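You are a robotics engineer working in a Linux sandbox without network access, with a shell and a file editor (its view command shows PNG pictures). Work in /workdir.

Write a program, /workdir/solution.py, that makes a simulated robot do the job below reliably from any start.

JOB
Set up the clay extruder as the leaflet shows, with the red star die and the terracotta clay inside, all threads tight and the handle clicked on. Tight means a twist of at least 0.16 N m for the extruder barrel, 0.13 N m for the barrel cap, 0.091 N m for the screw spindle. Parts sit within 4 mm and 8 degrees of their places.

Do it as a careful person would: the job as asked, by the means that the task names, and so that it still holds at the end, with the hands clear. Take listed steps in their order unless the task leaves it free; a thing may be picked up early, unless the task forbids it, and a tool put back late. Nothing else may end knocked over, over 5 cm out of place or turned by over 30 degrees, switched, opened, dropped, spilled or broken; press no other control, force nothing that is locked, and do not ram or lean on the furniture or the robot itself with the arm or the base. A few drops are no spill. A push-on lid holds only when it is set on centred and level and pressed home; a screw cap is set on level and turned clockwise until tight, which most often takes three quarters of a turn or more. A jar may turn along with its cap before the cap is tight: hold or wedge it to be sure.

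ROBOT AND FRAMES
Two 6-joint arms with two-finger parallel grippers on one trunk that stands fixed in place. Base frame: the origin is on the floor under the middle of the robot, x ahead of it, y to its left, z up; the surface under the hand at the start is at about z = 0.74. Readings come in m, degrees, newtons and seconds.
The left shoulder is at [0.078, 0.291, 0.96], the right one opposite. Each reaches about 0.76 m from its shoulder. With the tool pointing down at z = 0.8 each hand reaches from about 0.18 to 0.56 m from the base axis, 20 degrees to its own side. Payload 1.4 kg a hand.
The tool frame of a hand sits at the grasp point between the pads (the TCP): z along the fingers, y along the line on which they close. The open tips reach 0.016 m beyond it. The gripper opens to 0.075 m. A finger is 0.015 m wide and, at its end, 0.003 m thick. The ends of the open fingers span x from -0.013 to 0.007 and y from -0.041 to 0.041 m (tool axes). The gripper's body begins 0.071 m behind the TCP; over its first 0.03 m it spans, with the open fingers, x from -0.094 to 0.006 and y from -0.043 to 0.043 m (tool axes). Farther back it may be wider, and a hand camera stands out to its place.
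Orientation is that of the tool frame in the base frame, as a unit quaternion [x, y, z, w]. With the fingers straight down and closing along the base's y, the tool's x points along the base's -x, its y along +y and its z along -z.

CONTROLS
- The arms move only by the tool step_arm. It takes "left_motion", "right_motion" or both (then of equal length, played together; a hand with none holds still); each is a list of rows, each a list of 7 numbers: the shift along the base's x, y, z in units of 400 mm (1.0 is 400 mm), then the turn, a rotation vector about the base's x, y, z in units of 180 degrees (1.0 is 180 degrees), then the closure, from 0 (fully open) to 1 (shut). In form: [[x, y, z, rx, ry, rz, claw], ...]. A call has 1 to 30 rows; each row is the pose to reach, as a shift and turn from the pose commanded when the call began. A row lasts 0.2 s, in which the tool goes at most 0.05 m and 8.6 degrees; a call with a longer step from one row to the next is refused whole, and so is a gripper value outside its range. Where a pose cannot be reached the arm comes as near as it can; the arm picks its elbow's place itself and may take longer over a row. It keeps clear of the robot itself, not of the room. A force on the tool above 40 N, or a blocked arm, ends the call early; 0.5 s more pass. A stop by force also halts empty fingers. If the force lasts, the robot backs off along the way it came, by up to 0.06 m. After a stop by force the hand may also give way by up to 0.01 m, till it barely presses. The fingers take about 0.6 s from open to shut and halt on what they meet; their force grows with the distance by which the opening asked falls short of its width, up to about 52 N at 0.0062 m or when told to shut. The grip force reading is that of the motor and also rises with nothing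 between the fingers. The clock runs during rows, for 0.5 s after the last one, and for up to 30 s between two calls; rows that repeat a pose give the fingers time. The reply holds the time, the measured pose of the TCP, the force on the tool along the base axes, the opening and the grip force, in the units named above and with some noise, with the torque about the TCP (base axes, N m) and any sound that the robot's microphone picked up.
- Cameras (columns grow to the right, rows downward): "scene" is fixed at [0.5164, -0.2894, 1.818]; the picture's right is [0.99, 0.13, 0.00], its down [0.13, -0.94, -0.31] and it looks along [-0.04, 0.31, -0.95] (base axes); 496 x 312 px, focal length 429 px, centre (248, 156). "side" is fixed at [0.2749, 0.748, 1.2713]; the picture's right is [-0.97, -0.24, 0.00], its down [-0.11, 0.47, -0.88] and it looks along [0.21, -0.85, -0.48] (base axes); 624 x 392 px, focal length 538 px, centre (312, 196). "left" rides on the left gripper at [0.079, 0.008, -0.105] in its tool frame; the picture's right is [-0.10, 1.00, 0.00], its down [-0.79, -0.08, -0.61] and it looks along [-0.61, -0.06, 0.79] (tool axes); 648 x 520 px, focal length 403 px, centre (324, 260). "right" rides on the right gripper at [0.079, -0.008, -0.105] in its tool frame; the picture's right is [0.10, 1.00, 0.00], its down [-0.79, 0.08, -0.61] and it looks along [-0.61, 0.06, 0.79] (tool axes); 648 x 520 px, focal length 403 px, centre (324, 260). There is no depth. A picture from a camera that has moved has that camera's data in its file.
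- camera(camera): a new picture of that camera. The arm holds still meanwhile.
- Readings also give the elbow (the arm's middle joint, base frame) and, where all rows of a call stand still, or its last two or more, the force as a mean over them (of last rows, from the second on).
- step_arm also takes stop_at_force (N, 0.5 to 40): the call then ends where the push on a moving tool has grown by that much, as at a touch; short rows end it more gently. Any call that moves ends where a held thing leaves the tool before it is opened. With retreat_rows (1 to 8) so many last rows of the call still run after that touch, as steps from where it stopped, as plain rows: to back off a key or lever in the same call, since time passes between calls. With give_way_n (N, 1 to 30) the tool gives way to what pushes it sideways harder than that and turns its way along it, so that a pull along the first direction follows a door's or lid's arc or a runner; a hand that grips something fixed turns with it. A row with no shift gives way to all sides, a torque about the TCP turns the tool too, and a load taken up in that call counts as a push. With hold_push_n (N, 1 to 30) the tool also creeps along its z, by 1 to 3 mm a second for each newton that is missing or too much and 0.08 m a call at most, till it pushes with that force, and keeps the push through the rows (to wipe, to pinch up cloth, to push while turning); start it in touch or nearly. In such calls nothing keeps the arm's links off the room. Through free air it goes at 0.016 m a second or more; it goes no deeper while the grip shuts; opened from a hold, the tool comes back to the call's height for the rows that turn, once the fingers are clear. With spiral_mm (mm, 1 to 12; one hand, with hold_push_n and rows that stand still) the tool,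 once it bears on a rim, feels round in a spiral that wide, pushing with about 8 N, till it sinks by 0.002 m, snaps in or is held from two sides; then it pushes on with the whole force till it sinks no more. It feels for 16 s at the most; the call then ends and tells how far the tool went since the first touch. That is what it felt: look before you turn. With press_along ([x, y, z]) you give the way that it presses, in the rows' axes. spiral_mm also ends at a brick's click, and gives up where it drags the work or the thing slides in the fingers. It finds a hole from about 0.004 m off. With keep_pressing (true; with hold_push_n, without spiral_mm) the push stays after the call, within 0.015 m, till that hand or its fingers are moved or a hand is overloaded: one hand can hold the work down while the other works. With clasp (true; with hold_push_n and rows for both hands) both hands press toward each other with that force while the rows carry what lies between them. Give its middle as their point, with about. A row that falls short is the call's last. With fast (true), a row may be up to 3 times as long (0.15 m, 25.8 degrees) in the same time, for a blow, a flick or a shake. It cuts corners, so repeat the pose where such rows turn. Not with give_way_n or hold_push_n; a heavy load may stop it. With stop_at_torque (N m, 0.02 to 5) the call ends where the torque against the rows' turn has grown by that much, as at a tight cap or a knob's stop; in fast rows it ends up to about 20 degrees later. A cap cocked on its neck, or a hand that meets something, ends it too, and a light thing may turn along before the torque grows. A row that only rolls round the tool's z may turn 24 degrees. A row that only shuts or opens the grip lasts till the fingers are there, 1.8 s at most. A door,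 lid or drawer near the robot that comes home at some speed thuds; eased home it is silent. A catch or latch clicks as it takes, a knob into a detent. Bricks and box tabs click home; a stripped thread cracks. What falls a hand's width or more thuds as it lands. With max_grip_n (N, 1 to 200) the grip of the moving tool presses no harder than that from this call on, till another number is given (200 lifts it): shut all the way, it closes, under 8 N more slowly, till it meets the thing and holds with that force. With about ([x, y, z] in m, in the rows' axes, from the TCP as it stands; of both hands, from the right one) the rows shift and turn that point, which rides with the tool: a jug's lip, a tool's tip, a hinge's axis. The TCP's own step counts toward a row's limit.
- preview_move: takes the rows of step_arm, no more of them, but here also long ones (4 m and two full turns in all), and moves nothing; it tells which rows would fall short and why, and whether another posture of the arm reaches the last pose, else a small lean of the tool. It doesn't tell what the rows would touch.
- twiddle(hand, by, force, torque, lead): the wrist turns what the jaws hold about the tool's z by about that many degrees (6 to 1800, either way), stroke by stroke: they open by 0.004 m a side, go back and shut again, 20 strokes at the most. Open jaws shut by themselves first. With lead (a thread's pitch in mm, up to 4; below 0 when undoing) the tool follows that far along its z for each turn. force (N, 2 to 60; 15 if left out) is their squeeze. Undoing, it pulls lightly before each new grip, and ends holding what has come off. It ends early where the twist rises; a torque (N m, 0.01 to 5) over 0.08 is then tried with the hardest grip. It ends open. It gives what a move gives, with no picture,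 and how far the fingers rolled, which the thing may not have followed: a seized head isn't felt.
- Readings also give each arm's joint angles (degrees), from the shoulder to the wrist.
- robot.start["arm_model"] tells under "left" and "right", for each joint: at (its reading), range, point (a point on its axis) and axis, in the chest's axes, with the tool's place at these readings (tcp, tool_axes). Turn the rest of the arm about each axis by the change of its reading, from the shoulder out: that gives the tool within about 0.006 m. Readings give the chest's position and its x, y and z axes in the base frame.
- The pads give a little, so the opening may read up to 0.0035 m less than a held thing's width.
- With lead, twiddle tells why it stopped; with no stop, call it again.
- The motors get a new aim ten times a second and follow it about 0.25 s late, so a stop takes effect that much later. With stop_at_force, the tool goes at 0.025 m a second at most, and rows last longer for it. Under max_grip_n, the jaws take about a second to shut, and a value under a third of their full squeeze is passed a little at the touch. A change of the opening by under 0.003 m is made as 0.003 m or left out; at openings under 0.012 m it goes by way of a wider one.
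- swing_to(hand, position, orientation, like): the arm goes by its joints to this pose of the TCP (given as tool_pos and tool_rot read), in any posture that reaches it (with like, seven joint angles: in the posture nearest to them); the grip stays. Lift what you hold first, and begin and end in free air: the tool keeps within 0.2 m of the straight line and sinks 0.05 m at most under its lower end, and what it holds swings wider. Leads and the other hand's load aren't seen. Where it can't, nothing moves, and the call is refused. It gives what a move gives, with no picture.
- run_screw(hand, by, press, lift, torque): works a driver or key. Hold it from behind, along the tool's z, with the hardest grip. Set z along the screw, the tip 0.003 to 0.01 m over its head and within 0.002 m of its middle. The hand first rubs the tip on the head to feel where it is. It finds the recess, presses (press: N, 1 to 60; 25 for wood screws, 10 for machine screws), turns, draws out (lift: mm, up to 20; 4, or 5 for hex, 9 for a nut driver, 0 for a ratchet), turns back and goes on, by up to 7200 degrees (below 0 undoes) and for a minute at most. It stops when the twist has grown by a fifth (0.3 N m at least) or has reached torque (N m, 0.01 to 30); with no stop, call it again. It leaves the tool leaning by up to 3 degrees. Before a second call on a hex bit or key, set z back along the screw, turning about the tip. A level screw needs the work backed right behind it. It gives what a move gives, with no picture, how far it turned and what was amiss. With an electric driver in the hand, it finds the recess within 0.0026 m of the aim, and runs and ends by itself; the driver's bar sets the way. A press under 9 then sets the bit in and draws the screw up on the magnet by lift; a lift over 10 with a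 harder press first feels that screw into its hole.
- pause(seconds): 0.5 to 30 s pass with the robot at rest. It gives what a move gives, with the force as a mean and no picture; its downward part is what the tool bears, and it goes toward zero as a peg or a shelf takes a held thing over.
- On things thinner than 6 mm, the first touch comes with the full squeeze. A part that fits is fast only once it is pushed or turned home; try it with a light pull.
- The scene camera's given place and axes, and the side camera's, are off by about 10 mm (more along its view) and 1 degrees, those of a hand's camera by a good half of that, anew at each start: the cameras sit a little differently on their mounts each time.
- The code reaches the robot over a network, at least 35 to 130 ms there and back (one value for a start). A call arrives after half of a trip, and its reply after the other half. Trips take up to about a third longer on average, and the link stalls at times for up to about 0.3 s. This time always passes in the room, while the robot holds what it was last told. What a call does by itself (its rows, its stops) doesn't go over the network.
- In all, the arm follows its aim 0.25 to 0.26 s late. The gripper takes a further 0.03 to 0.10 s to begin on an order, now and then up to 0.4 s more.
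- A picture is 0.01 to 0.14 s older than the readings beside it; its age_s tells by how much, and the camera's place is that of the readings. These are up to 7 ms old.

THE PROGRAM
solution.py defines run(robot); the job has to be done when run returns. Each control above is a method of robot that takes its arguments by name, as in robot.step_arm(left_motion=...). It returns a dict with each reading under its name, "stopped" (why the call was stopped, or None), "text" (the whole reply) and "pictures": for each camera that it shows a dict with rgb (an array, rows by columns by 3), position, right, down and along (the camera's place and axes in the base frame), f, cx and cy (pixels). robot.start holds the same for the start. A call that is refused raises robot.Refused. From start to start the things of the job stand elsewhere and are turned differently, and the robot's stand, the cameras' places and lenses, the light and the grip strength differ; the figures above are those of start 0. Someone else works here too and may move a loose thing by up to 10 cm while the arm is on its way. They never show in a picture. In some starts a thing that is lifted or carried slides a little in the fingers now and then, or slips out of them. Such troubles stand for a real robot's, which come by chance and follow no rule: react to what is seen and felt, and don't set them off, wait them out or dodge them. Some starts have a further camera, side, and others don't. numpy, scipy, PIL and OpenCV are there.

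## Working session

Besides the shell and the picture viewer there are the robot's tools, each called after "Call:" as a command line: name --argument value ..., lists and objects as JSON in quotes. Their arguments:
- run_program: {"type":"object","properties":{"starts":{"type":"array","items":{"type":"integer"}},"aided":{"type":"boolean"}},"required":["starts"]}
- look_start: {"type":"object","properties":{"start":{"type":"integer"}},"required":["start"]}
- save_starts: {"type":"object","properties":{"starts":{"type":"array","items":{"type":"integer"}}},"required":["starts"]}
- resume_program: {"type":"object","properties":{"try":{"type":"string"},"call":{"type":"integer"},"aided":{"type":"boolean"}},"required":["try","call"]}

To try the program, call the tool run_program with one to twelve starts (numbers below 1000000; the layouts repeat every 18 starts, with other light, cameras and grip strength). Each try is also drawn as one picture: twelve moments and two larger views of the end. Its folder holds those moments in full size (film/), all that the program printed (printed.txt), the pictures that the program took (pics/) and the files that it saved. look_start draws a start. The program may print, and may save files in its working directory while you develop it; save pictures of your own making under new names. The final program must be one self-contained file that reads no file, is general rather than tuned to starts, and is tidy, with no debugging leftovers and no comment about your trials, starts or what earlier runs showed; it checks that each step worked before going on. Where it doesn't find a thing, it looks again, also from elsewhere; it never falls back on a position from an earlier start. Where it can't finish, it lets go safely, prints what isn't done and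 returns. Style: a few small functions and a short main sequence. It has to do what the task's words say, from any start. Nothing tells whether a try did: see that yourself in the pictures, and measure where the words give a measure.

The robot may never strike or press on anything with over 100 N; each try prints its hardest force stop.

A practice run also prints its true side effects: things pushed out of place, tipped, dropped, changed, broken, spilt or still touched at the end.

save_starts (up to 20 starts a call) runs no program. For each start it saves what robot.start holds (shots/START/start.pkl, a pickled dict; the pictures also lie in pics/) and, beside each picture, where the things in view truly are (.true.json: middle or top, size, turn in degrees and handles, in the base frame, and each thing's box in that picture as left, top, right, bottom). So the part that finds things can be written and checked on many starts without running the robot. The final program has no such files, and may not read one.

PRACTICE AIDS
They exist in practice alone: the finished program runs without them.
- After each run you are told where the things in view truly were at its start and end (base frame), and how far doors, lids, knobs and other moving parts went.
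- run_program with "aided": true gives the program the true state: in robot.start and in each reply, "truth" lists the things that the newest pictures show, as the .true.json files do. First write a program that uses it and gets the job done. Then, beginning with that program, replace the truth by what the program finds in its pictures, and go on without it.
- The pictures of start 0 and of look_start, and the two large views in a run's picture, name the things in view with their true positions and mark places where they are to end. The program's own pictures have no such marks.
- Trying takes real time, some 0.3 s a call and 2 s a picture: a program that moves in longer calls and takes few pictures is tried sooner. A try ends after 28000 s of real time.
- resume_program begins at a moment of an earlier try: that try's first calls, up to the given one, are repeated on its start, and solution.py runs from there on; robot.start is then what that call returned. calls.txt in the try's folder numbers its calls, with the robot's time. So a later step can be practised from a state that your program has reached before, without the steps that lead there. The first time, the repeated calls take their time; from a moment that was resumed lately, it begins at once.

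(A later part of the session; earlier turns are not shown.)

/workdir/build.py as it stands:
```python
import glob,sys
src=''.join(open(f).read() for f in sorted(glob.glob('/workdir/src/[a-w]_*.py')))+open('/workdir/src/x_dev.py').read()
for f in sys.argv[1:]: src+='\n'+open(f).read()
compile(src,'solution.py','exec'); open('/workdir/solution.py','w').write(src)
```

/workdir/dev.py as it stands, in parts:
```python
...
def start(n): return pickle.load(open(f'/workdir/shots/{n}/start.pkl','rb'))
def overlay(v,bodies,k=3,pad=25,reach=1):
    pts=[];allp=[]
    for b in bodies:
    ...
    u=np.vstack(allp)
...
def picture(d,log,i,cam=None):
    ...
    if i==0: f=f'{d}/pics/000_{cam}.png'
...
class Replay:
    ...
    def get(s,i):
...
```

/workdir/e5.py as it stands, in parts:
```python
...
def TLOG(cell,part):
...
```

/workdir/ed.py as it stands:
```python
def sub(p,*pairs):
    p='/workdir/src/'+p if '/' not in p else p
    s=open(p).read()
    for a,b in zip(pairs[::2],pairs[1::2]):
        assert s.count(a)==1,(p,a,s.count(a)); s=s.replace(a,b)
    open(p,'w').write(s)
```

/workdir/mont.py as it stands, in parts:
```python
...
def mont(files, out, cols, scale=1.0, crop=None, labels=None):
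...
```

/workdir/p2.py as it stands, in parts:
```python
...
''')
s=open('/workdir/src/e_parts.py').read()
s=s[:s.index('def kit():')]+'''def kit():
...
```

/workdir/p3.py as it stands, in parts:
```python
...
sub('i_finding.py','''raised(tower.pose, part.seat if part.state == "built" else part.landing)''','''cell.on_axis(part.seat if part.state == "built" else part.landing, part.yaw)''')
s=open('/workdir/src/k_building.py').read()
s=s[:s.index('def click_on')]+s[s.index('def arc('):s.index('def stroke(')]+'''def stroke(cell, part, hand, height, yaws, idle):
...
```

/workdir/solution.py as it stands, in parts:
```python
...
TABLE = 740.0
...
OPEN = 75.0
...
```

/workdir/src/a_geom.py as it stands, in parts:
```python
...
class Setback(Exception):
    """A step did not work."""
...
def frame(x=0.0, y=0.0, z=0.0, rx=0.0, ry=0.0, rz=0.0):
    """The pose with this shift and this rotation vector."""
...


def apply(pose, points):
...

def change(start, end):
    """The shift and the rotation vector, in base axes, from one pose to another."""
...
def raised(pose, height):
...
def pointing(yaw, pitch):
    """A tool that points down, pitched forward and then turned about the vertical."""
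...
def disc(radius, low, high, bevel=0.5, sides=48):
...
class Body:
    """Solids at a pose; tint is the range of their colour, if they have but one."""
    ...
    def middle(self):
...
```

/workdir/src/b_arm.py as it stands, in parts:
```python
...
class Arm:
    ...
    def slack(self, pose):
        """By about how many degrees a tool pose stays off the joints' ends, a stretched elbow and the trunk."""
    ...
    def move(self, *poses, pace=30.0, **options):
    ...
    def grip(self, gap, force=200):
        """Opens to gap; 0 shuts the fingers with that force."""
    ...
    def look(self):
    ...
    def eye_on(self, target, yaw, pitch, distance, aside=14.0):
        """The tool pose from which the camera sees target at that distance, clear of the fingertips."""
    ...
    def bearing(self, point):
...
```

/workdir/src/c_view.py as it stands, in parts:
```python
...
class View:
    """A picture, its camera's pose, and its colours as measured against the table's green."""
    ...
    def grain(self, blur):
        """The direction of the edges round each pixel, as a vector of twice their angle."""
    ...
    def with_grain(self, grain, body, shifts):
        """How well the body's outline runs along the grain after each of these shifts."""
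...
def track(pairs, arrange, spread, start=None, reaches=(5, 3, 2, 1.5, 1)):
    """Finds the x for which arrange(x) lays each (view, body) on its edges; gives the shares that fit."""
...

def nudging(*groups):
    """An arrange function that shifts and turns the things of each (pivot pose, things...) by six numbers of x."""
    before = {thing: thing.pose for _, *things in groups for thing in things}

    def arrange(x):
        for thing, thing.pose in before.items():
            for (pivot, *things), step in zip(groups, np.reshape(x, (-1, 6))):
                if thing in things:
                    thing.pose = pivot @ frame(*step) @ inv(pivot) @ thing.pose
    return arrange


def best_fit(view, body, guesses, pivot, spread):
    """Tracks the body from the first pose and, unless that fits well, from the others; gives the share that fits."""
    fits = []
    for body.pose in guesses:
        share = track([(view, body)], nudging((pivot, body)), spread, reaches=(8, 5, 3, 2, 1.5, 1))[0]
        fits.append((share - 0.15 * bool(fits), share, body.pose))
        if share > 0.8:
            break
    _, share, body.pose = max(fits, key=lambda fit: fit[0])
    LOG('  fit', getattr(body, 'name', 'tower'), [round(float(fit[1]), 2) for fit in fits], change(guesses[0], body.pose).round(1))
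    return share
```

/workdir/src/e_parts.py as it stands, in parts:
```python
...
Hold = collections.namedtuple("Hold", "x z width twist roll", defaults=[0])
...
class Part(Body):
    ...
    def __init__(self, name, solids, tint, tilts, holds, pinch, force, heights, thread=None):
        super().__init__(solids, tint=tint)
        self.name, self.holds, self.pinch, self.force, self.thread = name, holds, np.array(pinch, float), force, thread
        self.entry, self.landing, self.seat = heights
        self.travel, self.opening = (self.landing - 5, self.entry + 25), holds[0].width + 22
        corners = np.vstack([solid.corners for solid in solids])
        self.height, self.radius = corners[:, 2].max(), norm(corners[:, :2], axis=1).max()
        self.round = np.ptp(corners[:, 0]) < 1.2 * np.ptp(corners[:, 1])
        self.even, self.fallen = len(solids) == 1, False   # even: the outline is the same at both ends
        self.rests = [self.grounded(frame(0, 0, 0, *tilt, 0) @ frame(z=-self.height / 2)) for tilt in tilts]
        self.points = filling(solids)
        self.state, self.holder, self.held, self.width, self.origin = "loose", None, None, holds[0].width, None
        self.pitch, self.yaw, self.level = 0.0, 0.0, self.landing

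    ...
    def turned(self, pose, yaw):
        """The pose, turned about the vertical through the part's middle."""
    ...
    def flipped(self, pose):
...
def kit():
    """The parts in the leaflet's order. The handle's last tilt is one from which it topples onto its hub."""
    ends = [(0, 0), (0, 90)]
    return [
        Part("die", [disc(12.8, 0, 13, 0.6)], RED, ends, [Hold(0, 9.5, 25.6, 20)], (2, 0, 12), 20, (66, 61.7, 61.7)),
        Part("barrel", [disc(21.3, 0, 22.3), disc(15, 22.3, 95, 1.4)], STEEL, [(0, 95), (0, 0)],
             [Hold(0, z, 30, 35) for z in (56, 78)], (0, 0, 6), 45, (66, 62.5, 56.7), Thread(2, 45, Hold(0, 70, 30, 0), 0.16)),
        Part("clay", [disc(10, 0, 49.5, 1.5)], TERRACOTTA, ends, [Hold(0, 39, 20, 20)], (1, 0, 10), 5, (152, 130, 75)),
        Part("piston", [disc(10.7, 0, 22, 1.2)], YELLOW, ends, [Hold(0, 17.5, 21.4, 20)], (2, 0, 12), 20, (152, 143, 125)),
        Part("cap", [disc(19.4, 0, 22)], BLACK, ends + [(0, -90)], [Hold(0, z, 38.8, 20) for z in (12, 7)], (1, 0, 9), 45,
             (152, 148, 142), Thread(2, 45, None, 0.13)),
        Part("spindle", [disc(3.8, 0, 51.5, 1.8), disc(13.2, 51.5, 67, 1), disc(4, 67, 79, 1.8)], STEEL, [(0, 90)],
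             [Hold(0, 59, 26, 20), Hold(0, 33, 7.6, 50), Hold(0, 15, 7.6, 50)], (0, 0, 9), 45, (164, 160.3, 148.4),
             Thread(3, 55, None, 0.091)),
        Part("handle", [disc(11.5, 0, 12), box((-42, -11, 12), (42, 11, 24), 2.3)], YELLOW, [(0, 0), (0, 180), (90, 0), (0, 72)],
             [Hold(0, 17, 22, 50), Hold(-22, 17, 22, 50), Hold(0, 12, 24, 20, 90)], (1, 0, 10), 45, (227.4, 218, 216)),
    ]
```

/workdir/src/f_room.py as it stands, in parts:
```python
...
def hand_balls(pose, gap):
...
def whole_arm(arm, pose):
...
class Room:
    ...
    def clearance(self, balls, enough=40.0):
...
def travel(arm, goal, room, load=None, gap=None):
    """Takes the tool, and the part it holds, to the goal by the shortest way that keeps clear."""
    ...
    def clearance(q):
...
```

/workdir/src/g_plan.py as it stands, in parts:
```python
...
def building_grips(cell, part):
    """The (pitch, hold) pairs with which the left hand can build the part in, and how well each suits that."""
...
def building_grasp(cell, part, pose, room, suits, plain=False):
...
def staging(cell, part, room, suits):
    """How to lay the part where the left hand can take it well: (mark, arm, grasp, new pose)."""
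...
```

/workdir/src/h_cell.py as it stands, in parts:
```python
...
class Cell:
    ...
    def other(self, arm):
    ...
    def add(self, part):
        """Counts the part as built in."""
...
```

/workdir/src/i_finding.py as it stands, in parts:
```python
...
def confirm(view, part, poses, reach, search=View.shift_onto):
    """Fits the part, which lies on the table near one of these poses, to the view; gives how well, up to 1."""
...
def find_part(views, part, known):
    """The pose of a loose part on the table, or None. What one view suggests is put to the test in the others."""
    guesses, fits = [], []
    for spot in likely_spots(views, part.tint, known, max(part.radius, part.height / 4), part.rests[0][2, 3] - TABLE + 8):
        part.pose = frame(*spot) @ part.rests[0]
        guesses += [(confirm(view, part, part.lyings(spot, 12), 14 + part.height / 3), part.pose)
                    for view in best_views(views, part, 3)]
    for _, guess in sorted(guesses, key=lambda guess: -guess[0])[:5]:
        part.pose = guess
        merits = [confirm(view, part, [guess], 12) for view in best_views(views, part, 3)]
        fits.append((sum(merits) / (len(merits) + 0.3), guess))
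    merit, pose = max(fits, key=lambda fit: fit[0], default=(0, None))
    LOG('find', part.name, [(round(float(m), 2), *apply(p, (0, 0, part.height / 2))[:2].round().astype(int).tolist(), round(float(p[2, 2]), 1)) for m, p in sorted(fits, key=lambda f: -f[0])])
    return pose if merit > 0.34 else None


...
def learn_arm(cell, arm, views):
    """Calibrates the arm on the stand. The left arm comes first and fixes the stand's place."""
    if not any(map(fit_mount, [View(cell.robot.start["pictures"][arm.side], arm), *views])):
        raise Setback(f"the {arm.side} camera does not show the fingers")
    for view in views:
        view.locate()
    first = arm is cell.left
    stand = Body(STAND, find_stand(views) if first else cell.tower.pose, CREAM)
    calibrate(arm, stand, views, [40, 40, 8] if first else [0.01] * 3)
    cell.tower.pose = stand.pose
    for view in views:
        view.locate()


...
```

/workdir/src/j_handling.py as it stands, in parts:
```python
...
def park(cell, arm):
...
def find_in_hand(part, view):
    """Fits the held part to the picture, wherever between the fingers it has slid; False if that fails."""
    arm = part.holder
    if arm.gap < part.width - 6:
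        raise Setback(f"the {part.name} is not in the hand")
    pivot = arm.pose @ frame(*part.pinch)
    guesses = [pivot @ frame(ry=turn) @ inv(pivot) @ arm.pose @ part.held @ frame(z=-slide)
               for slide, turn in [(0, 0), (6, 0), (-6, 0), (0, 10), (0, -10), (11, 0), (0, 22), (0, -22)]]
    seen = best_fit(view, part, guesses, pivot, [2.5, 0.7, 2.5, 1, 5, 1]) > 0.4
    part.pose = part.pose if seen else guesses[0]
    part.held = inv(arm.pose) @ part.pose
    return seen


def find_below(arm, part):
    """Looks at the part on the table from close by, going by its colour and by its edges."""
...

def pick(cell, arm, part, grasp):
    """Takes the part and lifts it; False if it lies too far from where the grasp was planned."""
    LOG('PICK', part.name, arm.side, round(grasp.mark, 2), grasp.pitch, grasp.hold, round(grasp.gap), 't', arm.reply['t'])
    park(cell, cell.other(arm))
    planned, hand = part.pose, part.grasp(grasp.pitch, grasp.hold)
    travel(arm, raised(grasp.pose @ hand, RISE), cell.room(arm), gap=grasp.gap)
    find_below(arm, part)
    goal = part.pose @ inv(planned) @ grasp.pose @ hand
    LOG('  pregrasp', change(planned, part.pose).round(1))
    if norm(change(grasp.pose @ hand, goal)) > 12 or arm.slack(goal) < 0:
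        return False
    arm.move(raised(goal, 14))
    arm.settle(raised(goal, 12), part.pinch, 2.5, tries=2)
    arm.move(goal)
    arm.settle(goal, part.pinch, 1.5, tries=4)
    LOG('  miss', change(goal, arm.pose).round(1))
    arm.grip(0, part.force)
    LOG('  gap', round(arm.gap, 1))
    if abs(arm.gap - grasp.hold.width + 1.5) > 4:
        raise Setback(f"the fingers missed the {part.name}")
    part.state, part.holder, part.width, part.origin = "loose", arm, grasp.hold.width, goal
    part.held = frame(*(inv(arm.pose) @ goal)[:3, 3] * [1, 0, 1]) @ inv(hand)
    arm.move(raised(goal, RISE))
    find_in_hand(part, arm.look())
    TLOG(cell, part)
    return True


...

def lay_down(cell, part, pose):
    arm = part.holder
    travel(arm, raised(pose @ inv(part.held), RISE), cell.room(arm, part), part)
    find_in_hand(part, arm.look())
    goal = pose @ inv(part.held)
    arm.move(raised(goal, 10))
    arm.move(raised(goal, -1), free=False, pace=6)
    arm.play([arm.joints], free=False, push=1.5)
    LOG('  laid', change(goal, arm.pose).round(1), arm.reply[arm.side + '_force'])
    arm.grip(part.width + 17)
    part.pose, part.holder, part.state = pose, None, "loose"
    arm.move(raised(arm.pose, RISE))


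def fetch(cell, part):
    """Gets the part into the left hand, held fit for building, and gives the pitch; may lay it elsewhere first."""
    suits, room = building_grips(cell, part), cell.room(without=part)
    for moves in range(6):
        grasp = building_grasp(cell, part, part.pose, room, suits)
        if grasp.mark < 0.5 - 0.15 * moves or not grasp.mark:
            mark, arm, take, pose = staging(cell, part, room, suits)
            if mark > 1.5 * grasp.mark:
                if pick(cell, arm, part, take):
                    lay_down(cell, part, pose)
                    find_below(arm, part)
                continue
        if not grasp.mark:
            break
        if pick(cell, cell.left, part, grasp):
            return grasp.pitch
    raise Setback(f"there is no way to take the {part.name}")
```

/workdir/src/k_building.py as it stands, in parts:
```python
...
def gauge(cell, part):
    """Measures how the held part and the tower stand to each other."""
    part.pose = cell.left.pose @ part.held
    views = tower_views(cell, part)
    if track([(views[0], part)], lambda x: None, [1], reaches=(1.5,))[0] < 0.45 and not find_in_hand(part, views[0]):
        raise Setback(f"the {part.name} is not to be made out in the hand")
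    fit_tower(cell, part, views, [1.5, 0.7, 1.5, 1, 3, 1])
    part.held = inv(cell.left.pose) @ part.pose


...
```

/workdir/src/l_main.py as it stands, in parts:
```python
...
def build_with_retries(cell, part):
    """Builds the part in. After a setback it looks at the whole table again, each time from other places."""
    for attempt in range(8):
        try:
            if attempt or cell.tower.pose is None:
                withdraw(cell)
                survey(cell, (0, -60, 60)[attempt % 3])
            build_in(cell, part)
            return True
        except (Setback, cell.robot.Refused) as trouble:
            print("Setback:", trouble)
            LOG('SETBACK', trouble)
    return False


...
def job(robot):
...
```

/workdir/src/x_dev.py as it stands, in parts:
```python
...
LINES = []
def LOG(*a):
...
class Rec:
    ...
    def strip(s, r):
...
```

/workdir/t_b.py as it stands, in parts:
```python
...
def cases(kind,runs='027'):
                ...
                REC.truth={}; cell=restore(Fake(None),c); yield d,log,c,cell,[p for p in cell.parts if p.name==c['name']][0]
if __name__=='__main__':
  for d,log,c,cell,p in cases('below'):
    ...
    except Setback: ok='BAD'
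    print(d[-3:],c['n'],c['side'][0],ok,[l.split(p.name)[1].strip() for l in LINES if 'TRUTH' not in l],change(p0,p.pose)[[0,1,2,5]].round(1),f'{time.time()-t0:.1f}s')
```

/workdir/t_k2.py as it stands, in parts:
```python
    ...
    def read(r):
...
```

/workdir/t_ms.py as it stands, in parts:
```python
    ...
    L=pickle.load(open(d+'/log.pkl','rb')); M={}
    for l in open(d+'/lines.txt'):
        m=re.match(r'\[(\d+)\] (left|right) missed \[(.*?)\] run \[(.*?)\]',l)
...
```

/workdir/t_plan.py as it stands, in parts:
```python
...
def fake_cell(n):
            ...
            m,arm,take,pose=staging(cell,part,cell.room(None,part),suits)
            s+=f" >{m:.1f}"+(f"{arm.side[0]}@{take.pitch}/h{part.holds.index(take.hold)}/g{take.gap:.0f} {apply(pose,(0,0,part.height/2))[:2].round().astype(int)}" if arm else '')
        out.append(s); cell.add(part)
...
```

```bash
cd /workdir; python3 - <<'E'
from ed import sub
sub('src/i_finding.py','merit > 0.34','merit > 0.4')
sub('src/c_view.py','''def nudging(''','''def share_on_edges(view, body):
    """The share of the body's outline that lies on edges as it stands."""
    return track([(view, body)], lambda x: None, [1], reaches=(1.5,))[0]


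def nudging(''')
sub('src/k_building.py','track([(views[0], part)], lambda x: None, [1], reaches=(1.5,))[0] < 0.45','share_on_edges(views[0], part) < 0.45')
sub('src/j_handling.py','''    pivot = arm.pose @ frame(*part.pinch)
    guesses = [pivot @ frame(ry=turn) @ inv(pivot) @ arm.pose @ part.held @ frame(z=-slide)
               for slide, turn in [(0, 0), (6, 0), (-6, 0), (0, 10), (0, -10), (11, 0), (0, 22), (0, -22)]]
    seen = best_fit(view, part, guesses, pivot, [2.5, 0.7, 2.5, 1, 5, 1]) > 0.4
    part.pose = part.pose if seen else guesses[0]
''','''    pivot, expected, grain, slid = arm.pose @ frame(*part.pinch), arm.pose @ part.held, view.grain(3), []
    shifts = np.mgrid[-24:25:2, :1, -24:25:2].reshape(3, -1).T @ pivot[:3, :3].T
    for turn in range(-42, 43, 7):
        part.pose = pivot @ frame(ry=turn) @ inv(pivot) @ expected
        merit = view.with_grain(grain, part, shifts) - norm(shifts, axis=1) / 150 - abs(turn) / 300
        slid.append((merit.max(), frame(*shifts[merit.argmax()]) @ part.pose))
    guesses = [expected] + [pose for _, pose in sorted(slid, key=lambda guess: -guess[0])[:5]]
    seen = best_fit(view, part, guesses, pivot, [2.5, 0.7, 2.5, 1, 5, 1]) > 0.4
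    part.pose = part.pose if seen else expected
''',
'''def pick(cell''','''def close_views(cell, target):
    """Pictures of the target from up to three sides, as near and as far round as an arm gets."""
    arm = cell.left if target[1] > 0 else cell.right
    park(cell, cell.other(arm))
    room = cell.room(arm)
    for side in (-1, 0, 1):
        for yaw, distance, pitch in itertools.product((70, 50, 30, 15), (200, 260, 330), (0, 15, 30)):
            pose = arm.eye_on(target, arm.bearing(target) + side * yaw, pitch, distance)
            if arm.slack(pose) > 5 and room.clearance(whole_arm(arm, pose)) > 30:
                travel(arm, pose, room, gap=OPEN)
                view = arm.look()
                view.screens.append(cell.tower)
                yield view
                break


def bore_vote(view, cap):
    """Above 0 if the end of the cap that faces the view suits its pose: the wide bore is in its lower end."""
    pose = cap.pose
    confirm(view, cap, [pose], 12)
    way = apply(inv(cap.pose), view.pose[:3, 3])
    bore = Body([disc(15.3, -0.2, 0.2, 0.1)], cap.pose @ frame(z=cap.height * (way[2] > 0)))
    cap.pose = pose
    LOG('  bore', round(share_on_edges(view, bore), 2), round(way[2] / norm(way), 2))
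    return (0.45 - share_on_edges(view, bore)) * way[2] / norm(way)


def examine(cell, part):
    """Looks closely at a part that may have fallen, to tell how it lies."""
    views = list(close_views(cell, part.middle))
    others = [other for other in cell.parts if other.pose is not None and other is not part]
    part.pose = find_part(views, part, [cell.tower, *others]) if views else None
    if part.pose is None:
        raise Setback(f"the {part.name} is not to be made out")
    if part.name == "cap" and sum(bore_vote(view, part) for view in views) < 0:
        part.pose = part.flipped(part.pose)
    LOG('EXAMINED', part.pose[:3, 2].round(2))
    TLOG(None, part)


def pick(cell''',
'''    for moves in range(6):
        grasp''','''    for moves in range(6):
        if part.fallen:
            examine(cell, part)
        grasp''',
'''                    lay_down(cell, part, pose)
                    find_below(arm, part)
''','''                    lay_down(cell, part, pose)
''')
sub('src/l_main.py','''            if attempt or cell.tower.pose is None:
''','''            if attempt or cell.tower.pose is None:
                part.fallen = attempt > (part.origin is None)
''')
E
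cat > t_h.py <<'E'
"""find_in_hand on the recorded cases, against the run's own result"""
exec(open('t_b.py').read().split("if __name__")[0])
import re
k,m=map(int,sys.argv[2].split('/')); ims=[]
for d,log,c,cell,p in itertools.islice(cases('hand',sys.argv[1]),k,None,m):
    a=getattr(cell,c['side']); i=c['n']
    while list(log[i][2].get('pictures') or [''])[0]!=c['side']: i-=1
    v=View(picture(d,log,i),a); LINES.clear(); t0=time.time(); e=a.pose@p.held
    old=[l for l in open(d+'/lines.txt') if l.startswith(f"[{c['n']}]   fit {p.name}")]
    try: ok=find_in_hand(p,v)
    except Setback: continue
    o=np.array(re.findall(r'\[([^\[\]]*)\]',old[0])[-1].split(),float) if old else np.zeros(6); n=change(e,p.pose)
    if norm((n-o)[:3])>2.5 or norm((n-o)[3:])>5 or not ok:
        print(len(ims),d[-3:],c['n'],ok,f'{time.time()-t0:.1f}s','\n   old',old and old[0].strip().split('fit')[1],'\n   new',LINES[-1].split('fit')[1],flush=True)
        ims.append(cv2.resize(overlay(v,[p]),(330,330)))
if ims: mont(ims,'o.png',5)
E
OMP_NUM_THREADS=1 timeout 570 python3 t_h.py '0[23]' 0/1
```

```text
0 108 621 True 0.4s 
   old  spindle [0.51, 0.63, 0.31, 0.65, 0.5, 0.17, 0.44, 0.39] [-0.8 -0.7  0.2 -0.6  1.  -0.3] 
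   new  spindle [0.51, 0.64, 0.62, 0.69, 0.45, 0.65] [-1.8 -1.3  3.4 -0.5  1.  -0.6]
1 109 450 True 0.4s 
   old  spindle [0.24, 0.21, 0.18, 0.29, 0.34, 0.6, 0.31, 0.27] [-7.9 -3.9 -1.2 -1.8  2.7 -1.2] 
   new  spindle [0.24, 0.61, 0.5, 0.52, 0.62, 0.48] [-1.2 -2.7  2.  -4.5  7.9  1.7]
2 109 669 True 0.3s 
   old  handle [0.31, 0.33, 0.52, 0.34, 0.44, 0.44, 0.23, 0.45] [-4.   0.5  5.1 -0.8 -1.  -1.9] 
   new  handle [0.31, 0.57, 0.4, 0.47, 0.27, 0.35] [-8.   3.2  4.2 -0.4  1.5 -1.3]
3 109 672 True 0.2s 
   old  handle [0.52, 0.57, 0.28, 0.37, 0.53, 0.27, 0.33, 0.25] [ 1.3 -0.2  1.5 -2.9 -5.3 -1.3] 
   new  handle [0.52, 0.89] [ 2.5  1.6 -3.6  0.5 -0.1  1.7]
4 112 117 True 0.2s 
   old  barrel [0.09, 0.1, 0.15, 0.16, 0.11, 0.08, 0.14, 0.2] [ 3.1  0.6 -4.1 -0.2  2.1  0.1] 
   new  barrel [0.81] [ 0.3 -0.1  0.   0.  -0.  -0. ]
5 117 431 True 0.4s 
   old  spindle [0.51, 0.48, 0.76, 0.55, 0.69, 0.18, 0.57, 0.56] [-2.2 -2.4 -9.5 -2.8 -0.1  0.5] 
   new  spindle [0.51, 0.49, 0.57, 0.75, 0.53, 0.57] [-1.6 -1.2 -2.7 -2.  -0.2  0.5]
6 121 248 True 0.2s 
   old  piston [1.0] [ 0.5 -0.1 -0.8 -0.5 -1.4  0. ] 
   new  piston [0.67, 0.53, 0.55, 0.62, 0.5, 0.5] [-2.2  0.3  0.9  4.2 11.7 -0. ]
7 122 119 True 0.5s 
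   old  barrel [0.56, 1.0] [-0.7  0.1 -1.8  0.1  0.   0.1] 
   new  barrel [0.56, 0.56, 0.41, 0.55, 0.24, 1.0] [ 0.2 -0.4  1.5 14.7 12.9 -1.9]
8 122 277 True 0.2s 
   old  piston [0.7, 0.68, 0.66, 0.87] [-3.4 -0.2 -1.  -0.2 -0.6 -0. ] 
   new  piston [0.7, 0.83] [-5.  -0.2 -0.4 -0.2  4.9  0.1]
9 122 289 True 0.3s 
   old  piston [0.81] [-0.8  0.4 -0.6  0.1  0.6 -0. ] 
   new  piston [0.53, 0.65, 0.54, 0.65, 0.58, 0.76] [ 3.6 -1.4 23.8  5.6 16.8  0.1]
10 126 283 True 0.2s 
   old  cap [0.58, 0.67, 0.55, 0.63, 0.61, 0.64, 0.58, 0.61] [-2.  -0.1  1.9 -0.3  2.4 -0. ] 
   new  cap [0.58, 0.99] [ -1.7   0.3 -18.6   0.6   0.3   0. ]
11 126 285 True 0.2s 
   old  cap [0.6, 0.58, 0.17, 0.57, 0.63, 0.63, 0.44, 0.62] [ 0.1 -0.3  0.1 -0.5  1.1 -0. ] 
   new  cap [0.6, 0.99] [  1.2   0.7 -20.3   1.6  -2.    0.1]
12 130 95 True 0.4s 
   old  barrel [0.58, 0.86] [ 0.4 -0.5 -0.1  0.   0.  -0.1] 
   new  barrel [0.58, 0.58, 0.49, 0.56, 0.55, 0.54] [-2.1 -2.2 -0.6  0.2 -0.3  0.5]
```

View /workdir/o.png

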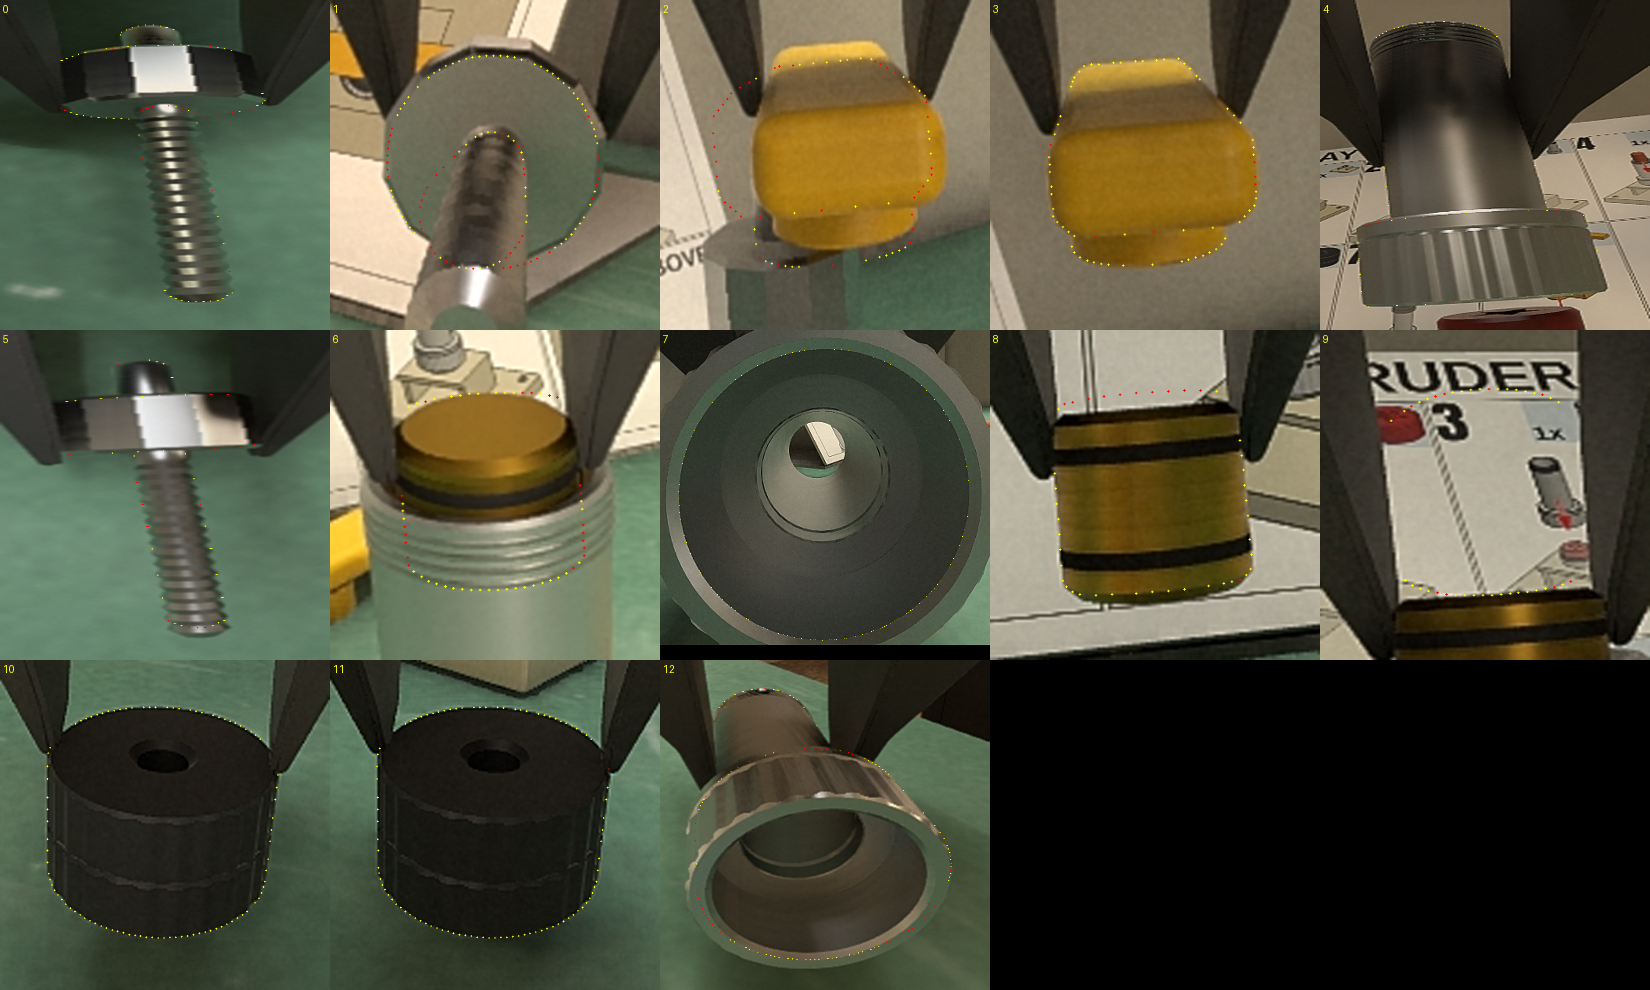

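```bash
cd /workdir; python3 - <<'E'
from ed import sub
sub('src/j_handling.py','''    guesses = [expected] + [pose for _, pose in sorted(slid, key=lambda guess: -guess[0])[:5]]
''','''    guesses = [expected @ frame(z=slide) for slide in (0, -6, 6)]
    guesses += [pose for _, pose in sorted(slid, key=lambda guess: -guess[0])[:4]]
''')
sub('src/c_view.py','fits.append((share - 0.15 * bool(fits), share, body.pose))','fits.append((share - 0.1 * bool(fits) - norm(change(guesses[0], body.pose)) / 150, share, body.pose))')
sub('/workdir/t_h.py',"LINES.clear(); t0","v.screens+=[p,cell.tower]*(p.state=='offered'); LINES.clear(); t0")
E
OMP_NUM_THREADS=1 timeout 570 python3 t_h.py '0[23]' 0/1; tail -2 /tmp/collect.out
```

```text
0 108 621 True 0.5s 
   old  spindle [0.51, 0.63, 0.31, 0.65, 0.5, 0.17, 0.44, 0.39] [-0.8 -0.7  0.2 -0.6  1.  -0.3] 
   new  spindle [0.51, 0.63, 0.31, 0.64, 0.62, 0.69, 0.45] [-1.8 -1.3  3.4 -0.5  1.  -0.6]
1 109 450 True 0.5s 
   old  spindle [0.24, 0.21, 0.18, 0.29, 0.34, 0.6, 0.31, 0.27] [-7.9 -3.9 -1.2 -1.8  2.7 -1.2] 
   new  spindle [0.24, 0.21, 0.18, 0.61, 0.5, 0.52, 0.62] [-1.2 -2.7  2.  -4.5  7.9  1.7]
2 109 669 True 0.5s 
   old  handle [0.31, 0.33, 0.52, 0.34, 0.44, 0.44, 0.23, 0.45] [-4.   0.5  5.1 -0.8 -1.  -1.9] 
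   new  handle [0.31, 0.33, 0.52, 0.57, 0.4, 0.47, 0.27] [-8.   3.2  4.2 -0.4  1.5 -1.3]
3 109 672 True 0.4s 
   old  handle [0.52, 0.57, 0.28, 0.37, 0.53, 0.27, 0.33, 0.25] [ 1.3 -0.2  1.5 -2.9 -5.3 -1.3] 
   new  handle [0.52, 0.57, 0.28, 0.89] [ 2.5  1.6 -3.6  0.5 -0.1  1.7]
4 110 478 True 0.5s 
   old  spindle [0.65, 0.47, 0.4, 0.5, 0.55, 0.52, 0.42, 0.51] [-4.   0.8 11.5  0.7  5.2 -0.4] 
   new  spindle [0.65, 0.47, 0.4, 0.8, 0.43, 0.6, 0.46] [-5.4  0.7  9.2  0.3  1.5  0.1]
5 112 117 True 0.2s 
   old  barrel [0.09, 0.1, 0.15, 0.16, 0.11, 0.08, 0.14, 0.2] [ 3.1  0.6 -4.1 -0.2  2.1  0.1] 
   new  barrel [0.81] [ 0.3 -0.1  0.   0.  -0.  -0. ]
6 117 431 True 0.4s 
   old  spindle [0.51, 0.48, 0.76, 0.55, 0.69, 0.18, 0.57, 0.56] [-2.2 -2.4 -9.5 -2.8 -0.1  0.5] 
   new  spindle [0.51, 0.48, 0.76, 0.49, 0.57, 0.75, 0.53] [-1.6 -1.2 -2.7 -2.  -0.2  0.5]
7 126 283 True 0.3s 
   old  cap [0.58, 0.67, 0.55, 0.63, 0.61, 0.64, 0.58, 0.61] [-2.  -0.1  1.9 -0.3  2.4 -0. ] 
   new  cap [0.58, 0.67, 0.55, 0.99] [ -1.7   0.3 -18.6   0.6   0.3   0. ]
8 126 285 True 0.2s 
   old  cap [0.6, 0.58, 0.17, 0.57, 0.63, 0.63, 0.44, 0.62] [ 0.1 -0.3  0.1 -0.5  1.1 -0. ] 
   new  cap [0.6, 0.58, 0.17, 0.99] [  1.2   0.7 -20.3   1.6  -2.    0.1]
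9 134 122 True 0.3s 
   old  barrel [0.77, 0.56, 0.9] [-0.1  1.2 -2.8  1.1 -0.2  0.6] 
   new  barrel [0.77, 0.56, 0.9] [-0.2 -1.3 -1.2 -0.2  0.   0.2]
The extruder is set up.
030_start134 64 614
```

```bash
cd /workdir; cat > t_plan2.py <<'E'
from t_plan import *
rng=np.random.default_rng(int(sys.argv[1]))
for n in map(int,sys.argv[1:]):
    cell=fake_cell(n)
    for part in cell.parts:
        if part.pose is None: continue
        spot=part.middle[:2]; part.fallen=True; suits=building_grips(cell,part); room=cell.room(None,part); out=[]; t0=time.time()
        rests=part.rests[1:]+([part.flipped(part.rests[0])] if part.name=='cap' else [])
        for k,rest in enumerate(rests[:2] if part.name=='handle' else rests[-3:]):
          for yaw in rng.integers(-180,180,1 if part.round and abs(rest[2,2])>.7 else 2):
            part.pose=part.turned(frame(*spot)@rest,yaw)
            g=building_grasp(cell,part,part.pose,room,suits); s=f"r{k}/{yaw} {g.mark:.1f}@{g.pitch}"
            if g.mark<.5:
                m,arm,take,pose=staging(cell,part,room,suits)
                s+=f" >{m:.1f}"+(f"{arm.side[0]}@{take.pitch}/h{part.holds.index(take.hold)} up{pose[2,2]:.1f}" if arm else '!!!'*(g.mark==0))
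            out.append(s)
        print(n,part.name,spot.round(),' | '.join(out),round(time.time()-t0),'s',flush=True); cell.add(part)
E
export OMP_NUM_THREADS=1; (timeout 570 python3 t_plan2.py 0 3 5 > /tmp/o1 2>&1 & timeout 570 python3 t_plan2.py 7 9 12 > /tmp/o2 2>&1; wait); cat /tmp/o1 /tmp/o2
```

```text
0 die [417. 231.] r0/126 0.7@50 | r0/49 0.3@60 >0.9l@90/h0 up0.0 3 s
0 barrel [594. 253.] r0/4 1.0@25 0 s
0 clay [620. 171.] r0/-83 0.0@0 >0.7l@-50/h0 up1.0 | r0/-70 0.4@60 >0.9l@-45/h0 up-0.0 8 s
0 piston [ 517. -140.] r0/-166 0.0@0 >0.9r@-60/h0 up-0.0 | r0/-153 0.0@0 >0.8r@-75/h0 up-0.0 8 s
0 cap [ 617. -208.] r0/-175 0.0@0 >1.0r@-40/h0 up1.0 | r0/-117 0.0@0 >0.9r@-40/h0 up1.0 | r1/112 0.0@0 >0.6r@120/h0 up0.0 | r1/53 0.0@0 >0.9r@-40/h0 up1.0 | r2/148 0.0@0 >0.4r@-135/h0 up0.0 21 s
0 spindle [ 430. -179.]  0 s
0 handle [375. 129.] r0/1 0.0@0 >0.0!!! | r0/38 0.0@0 >0.0!!! | r1/169 0.0@0 >0.5l@45/h2 up0.3 | r1/82 0.0@0 >0.5l@-40/h2 up0.3 32 s
3 die [448.  16.] r0/47 0.0@0 >0.9l@90/h0 up-0.0 | r0/15 0.0@0 >0.9l@105/h0 up-0.0 6 s
3 barrel [366. 218.] r0/21 1.0@25 0 s
3 clay [639. 371.] r0/156 0.0@0 >0.9l@-45/h0 up1.0 | r0/-81 0.0@0 >0.0l@140/h0 up0.0 13 s
3 piston [668. -69.] r0/113 0.0@0 >0.0!!! | r0/61 0.0@0 >0.5r@-45/h0 up-0.0 5 s
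3 cap [593. -54.] r0/-180 0.0@0 >0.9r@-55/h0 up0.0 | r0/-39 0.0@0 >0.9l@135/h0 up0.0 | r1/128 0.0@0 >0.6l@135/h0 up0.0 | r1/19 0.0@0 >0.9r@-55/h0 up0.0 | r2/-168 0.0@0 >0.7l@-135/h0 up0.0 17 s
3 spindle [544. 302.]  0 s
3 handle [395. -67.] r0/95 0.0@0 >0.0!!! | r0/82 0.0@0 >0.0!!! | r1/124 0.0@0 >0.5l@45/h2 up0.3 | r1/-117 0.0@0 >0.5r@-135/h2 up0.3 27 s
5 die [582. 206.] r0/-148 0.0@0 >0.9l@120/h0 up0.0 | r0/130 0.0@0 >0.7l@105/h0 up0.0 4 s
5 barrel [414. 429.] r0/-173 1.0@25 1 s
5 clay [345. 219.] r0/14 0.2@75 >0.9l@105/h0 up0.0 | r0/-152 0.5@75 3 s
5 piston [400. 113.] r0/-73 0.9@75 | r0/-7 0.9@75 0 s
5 cap [373.  -5.] r0/-28 0.4@75 >0.9l@90/h0 up0.0 | r0/-35 0.3@75 >0.9l@90/h0 up0.0 | r1/-170 0.7@75 | r1/-179 0.7@75 | r2/-136 0.0@0 >0.7l@-135/h0 up0.0 9 s
5 spindle [337.  98.]  0 s
5 handle [635.  -3.] r0/-178 0.0@0 >0.0!!! | r0/61 0.0@0 >0.0!!! | r1/9 0.0@0 >0.0!!! | r1/52 0.0@0 >0.0!!! 2 s
7 die [506. 229.] r0/160 0.0@0 >0.9l@105/h0 up0.0 | r0/45 0.3@75 >0.9l@90/h0 up0.0 6 s
7 barrel [307. 204.] r0/66 1.0@25 1 s
7 clay [693.  74.] r0/142 0.0@0 >0.3l@-45/h0 up1.0 | r0/28 0.0@0 >0.0!!! 5 s
7 piston [418. -65.] r0/99 0.1@75 >0.9l@120/h0 up-0.0 | r0/120 0.0@0 >0.9r@50/h0 up1.0 5 s
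7 cap [ 491. -119.] r0/-99 0.0@0 >0.9r@-40/h0 up1.0 | r0/-161 0.7@55 | r1/-72 0.0@0 >0.9r@-90/h0 up0.0 | r1/-78 0.0@0 >0.9r@-90/h0 up0.0 | r2/134 0.0@0 >0.7l@-135/h0 up0.0 22 s
7 spindle [681. 159.]  0 s
7 handle [658. -81.] r0/148 0.0@0 >0.0!!! | r0/-179 0.0@0 >0.0!!! | r1/-1 0.0@0 >0.0!!! | r1/115 0.0@0 >0.0!!! 3 s
9 die [456. -44.] r0/-133 0.4@75 >0.9r@105/h0 up0.0 | r0/106 0.0@55 >0.9l@120/h0 up-0.0 6 s
9 barrel [633. 314.] r0/-138 1.0@35 1 s
9 clay [459. 288.] r0/-12 0.8@90 | r0/113 0.9@75 1 s
9 piston [ 540. -111.] r0/-71 0.0@0 >0.7r@50/h0 up1.0 | r0/-58 0.0@0 >0.9l@135/h0 up-0.0 9 s
9 cap [438.  68.] r0/-80 0.8@90 | r0/79 0.9@55 | r1/-89 0.9@50 | r1/176 0.6@90 | r2/-20 0.0@0 >0.7l@-135/h0 up0.0 16 s
9 spindle [687. 167.]  0 s
9 handle [387. -87.] r0/-8 0.0@0 >0.0!!! | r0/1 0.0@0 >0.0!!! | r1/29 0.0@0 >0.4l@140/h2 up0.3 | r1/19 0.0@0 >0.5l@-40/h2 up0.3 28 s
12 die [568. 277.] r0/3 0.0@0 >0.9l@105/h0 up0.0 | r0/178 0.0@0 >0.9l@105/h0 up0.0 3 s
12 barrel [616. 379.] r0/110 1.0@30 1 s
12 clay [341. 234.] r0/105 0.9@75 | r0/72 0.9@75 0 s
12 piston [417. 134.] r0/43 0.9@50 | r0/-58 0.5@50 0 s
12 cap [425.  25.] r0/176 0.2@50 >0.9l@-40/h0 up1.0 | r0/-13 0.3@75 >0.9l@105/h0 up0.0 | r1/-103 0.6@75 | r1/124 0.3@75 >0.9r@-40/h0 up1.0 | r2/-123 0.0@0 >0.7l@-135/h0 up0.0 14 s
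12 spindle [639. 141.]  0 s
12 handle [603. -76.] r0/128 0.0@0 >0.0!!! | r0/40 0.0@0 >0.0!!! | r1/-139 0.0@0 >0.5r@-135/h2 up0.3 | r1/-165 0.0@0 >0.5r@45/h2 up0.3 24 s
```

```bash
cd /workdir; python3 - <<'E'
from ed import sub
sub('src/e_parts.py','''(90, 0), (0, 72)],
             [Hold(0, 17, 22, 50), Hold(-22, 17, 22, 50), Hold(0, 12, 24, 20, 90)],''','''(90, 0), (0, 80)],
             [Hold(0, 17, 22, 50), Hold(-22, 17, 22, 50), Hold(0, 11, 23, 50)],''',
'''        self.even, self.fallen = len(solids) == 1, False   # even: the outline is the same at both ends
''','''        self.even, self.fallen = len(solids) == 1, False   # even: the outline is the same at both ends
        self.holds += [Hold(0, self.height / 2, self.height, 35, 90)] * bool(self.height < 50)
''')
E
cat > m10.py <<'E'
DROPS=('die','clay','piston','cap','handle')
def main(robot):
    global set_on
    rng=np.random.default_rng(int(abs(robot.start['left_tool_pos'][0])*1e6)); real=set_on; done=set()
    def dropping(cell,part,yaws):
        if part.name in done or part.name not in DROPS: return real(cell,part,yaws)
        done.add(part.name); L=cell.left; room=cell.room(L,part); best=[]
        for _ in range(3000):
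            spot=np.array([rng.uniform(330,560),rng.uniform(-60,430),TABLE+rng.uniform(30,70)+part.radius*.6])
            if room.clearance(np.array([[*spot[:2],TABLE+10,0]]),100)<75: continue
            tool=pointing(L.bearing(spot)+rng.uniform(-70,70),rng.uniform(-60,100))@frame(rz=rng.uniform(-100,100)*(rng.random()<.5))
            tool=frame(*spot-apply(tool@part.held,(0,0,part.height/2)))@tool; b=hand_balls(tool,60)
            if L.slack(tool)>5 and (b[:,2]-b[:,3]).min()>TABLE+15 and room.clearance(whole_arm(L,tool))>25: best.append(((tool@part.held)[2,2]+rng.uniform(0,.5),tool))
            if len(best)>25: break
        tool=min(best,key=lambda b:b[0])[1]; travel(L,tool,room,part); LOG('DROP',part.name,(L.pose@part.held)[:3,2].round(2),(L.pose@part.held)[:3,3].round())
        L.grip(min(75,part.width+30)); L.move(raised(L.pose,30)); L.grip(0); raise Setback('dropped')
    set_on=dropping
    job(robot)
E
python3 build.py e5.py m10.py; sed -i 's/for k,rest in enumerate(rests\[:2\]/for k,rest in enumerate([] if part.name not in os.environ.get("P",part.name) else rests[:2]/' t_plan2.py; export OMP_NUM_THREADS=1 P=handle,piston,clay; (timeout 570 python3 t_plan2.py 0 3 5 > /tmp/o1 2>&1 & timeout 570 python3 t_plan2.py 7 9 12 > /tmp/o2 2>&1; wait); cat /tmp/o1 /tmp/o2 | grep r0
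```

```text
0 clay [620. 171.] r0/126 0.4@60 >0.9l@130/h0 up-0.0 | r0/49 0.0@0 >0.6l@-90/h1 up0.0 9 s
0 piston [ 517. -140.] r0/4 0.0@0 >0.8r@120/h0 up0.0 | r0/-83 0.0@0 >0.9r@50/h0 up1.0 11 s
0 handle [375. 129.] r0/-70 0.0@0 >0.5l@-135/h2 up0.2 | r0/-166 0.0@0 >0.5l@-135/h2 up0.2 | r1/-153 0.0@0 >0.5r@-135/h3 up0.2 | r1/-175 0.0@0 >0.6l@45/h3 up0.2 45 s
3 clay [639. 371.] r0/-117 0.3@60 >0.7l@-45/h0 up1.0 | r0/112 0.1@60 >0.6l@-55/h1 up0.0 9 s
3 piston [668. -69.] r0/53 0.0@0 >0.6r@-45/h0 up-0.0 | r0/148 0.0@0 >0.4r@90/h1 up0.0 11 s
3 handle [395. -67.] r0/1 0.0@0 >0.5r@-135/h2 up0.2 | r0/38 0.0@0 >0.5r@-135/h2 up0.2 | r1/169 0.0@0 >0.5l@-135/h3 up0.2 | r1/82 0.0@0 >0.5l@40/h3 up0.2 44 s
5 clay [345. 219.] r0/47 0.8@75 | r0/15 0.2@75 >0.9l@105/h0 up0.0 5 s
5 piston [400. 113.] r0/21 0.9@75 | r0/156 0.6@75 0 s
5 handle [635.  -3.] r0/-81 0.0@0 >0.3l@-130/h2 up0.2 | r0/113 0.0@0 >0.3l@-130/h2 up0.2 | r1/61 0.0@0 >0.0!!! | r1/-180 0.0@0 >0.4r@45/h3 up0.2 22 s
7 clay [693.  74.] r0/160 0.0@0 >0.2l@-45/h0 up1.0 | r0/45 0.0@0 >0.2l@-55/h1 up-0.0 10 s
7 piston [418. -65.] r0/66 0.9@75 | r0/142 0.0@0 >0.9r@50/h0 up1.0 6 s
7 handle [658. -81.] r0/28 0.0@0 >0.5r@-135/h2 up0.2 | r0/99 0.0@0 >0.1r@-130/h2 up0.2 | r1/120 0.0@0 >0.1r@-130/h3 up0.2 | r1/-99 0.0@0 >0.2r@45/h3 up0.2 41 s
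9 clay [459. 288.] r0/-161 0.8@90 | r0/-72 0.9@75 0 s
9 piston [ 540. -111.] r0/-78 0.0@0 >0.7r@50/h0 up1.0 | r0/134 0.0@0 >0.9r@50/h0 up1.0 9 s
9 handle [387. -87.] r0/148 0.0@0 >0.5l@-135/h2 up0.2 | r0/-179 0.0@0 >0.5r@-135/h2 up0.2 | r1/-1 0.0@0 >0.4l@-40/h3 up0.2 | r1/115 0.0@0 >0.6l@40/h3 up0.2 35 s
12 clay [341. 234.] r0/-133 0.9@75 | r0/106 0.9@75 0 s
12 piston [417. 134.] r0/-138 0.9@50 | r0/-12 0.0@0 >0.9r@50/h0 up1.0 5 s
12 handle [603. -76.] r0/113 0.0@0 >0.2r@-135/h2 up0.2 | r0/-71 0.0@0 >0.2r@-135/h2 up0.2 | r1/-58 0.0@0 >0.1r@50/h3 up0.2 | r1/-80 0.0@0 >0.3r@45/h3 up0.2 41 s
```

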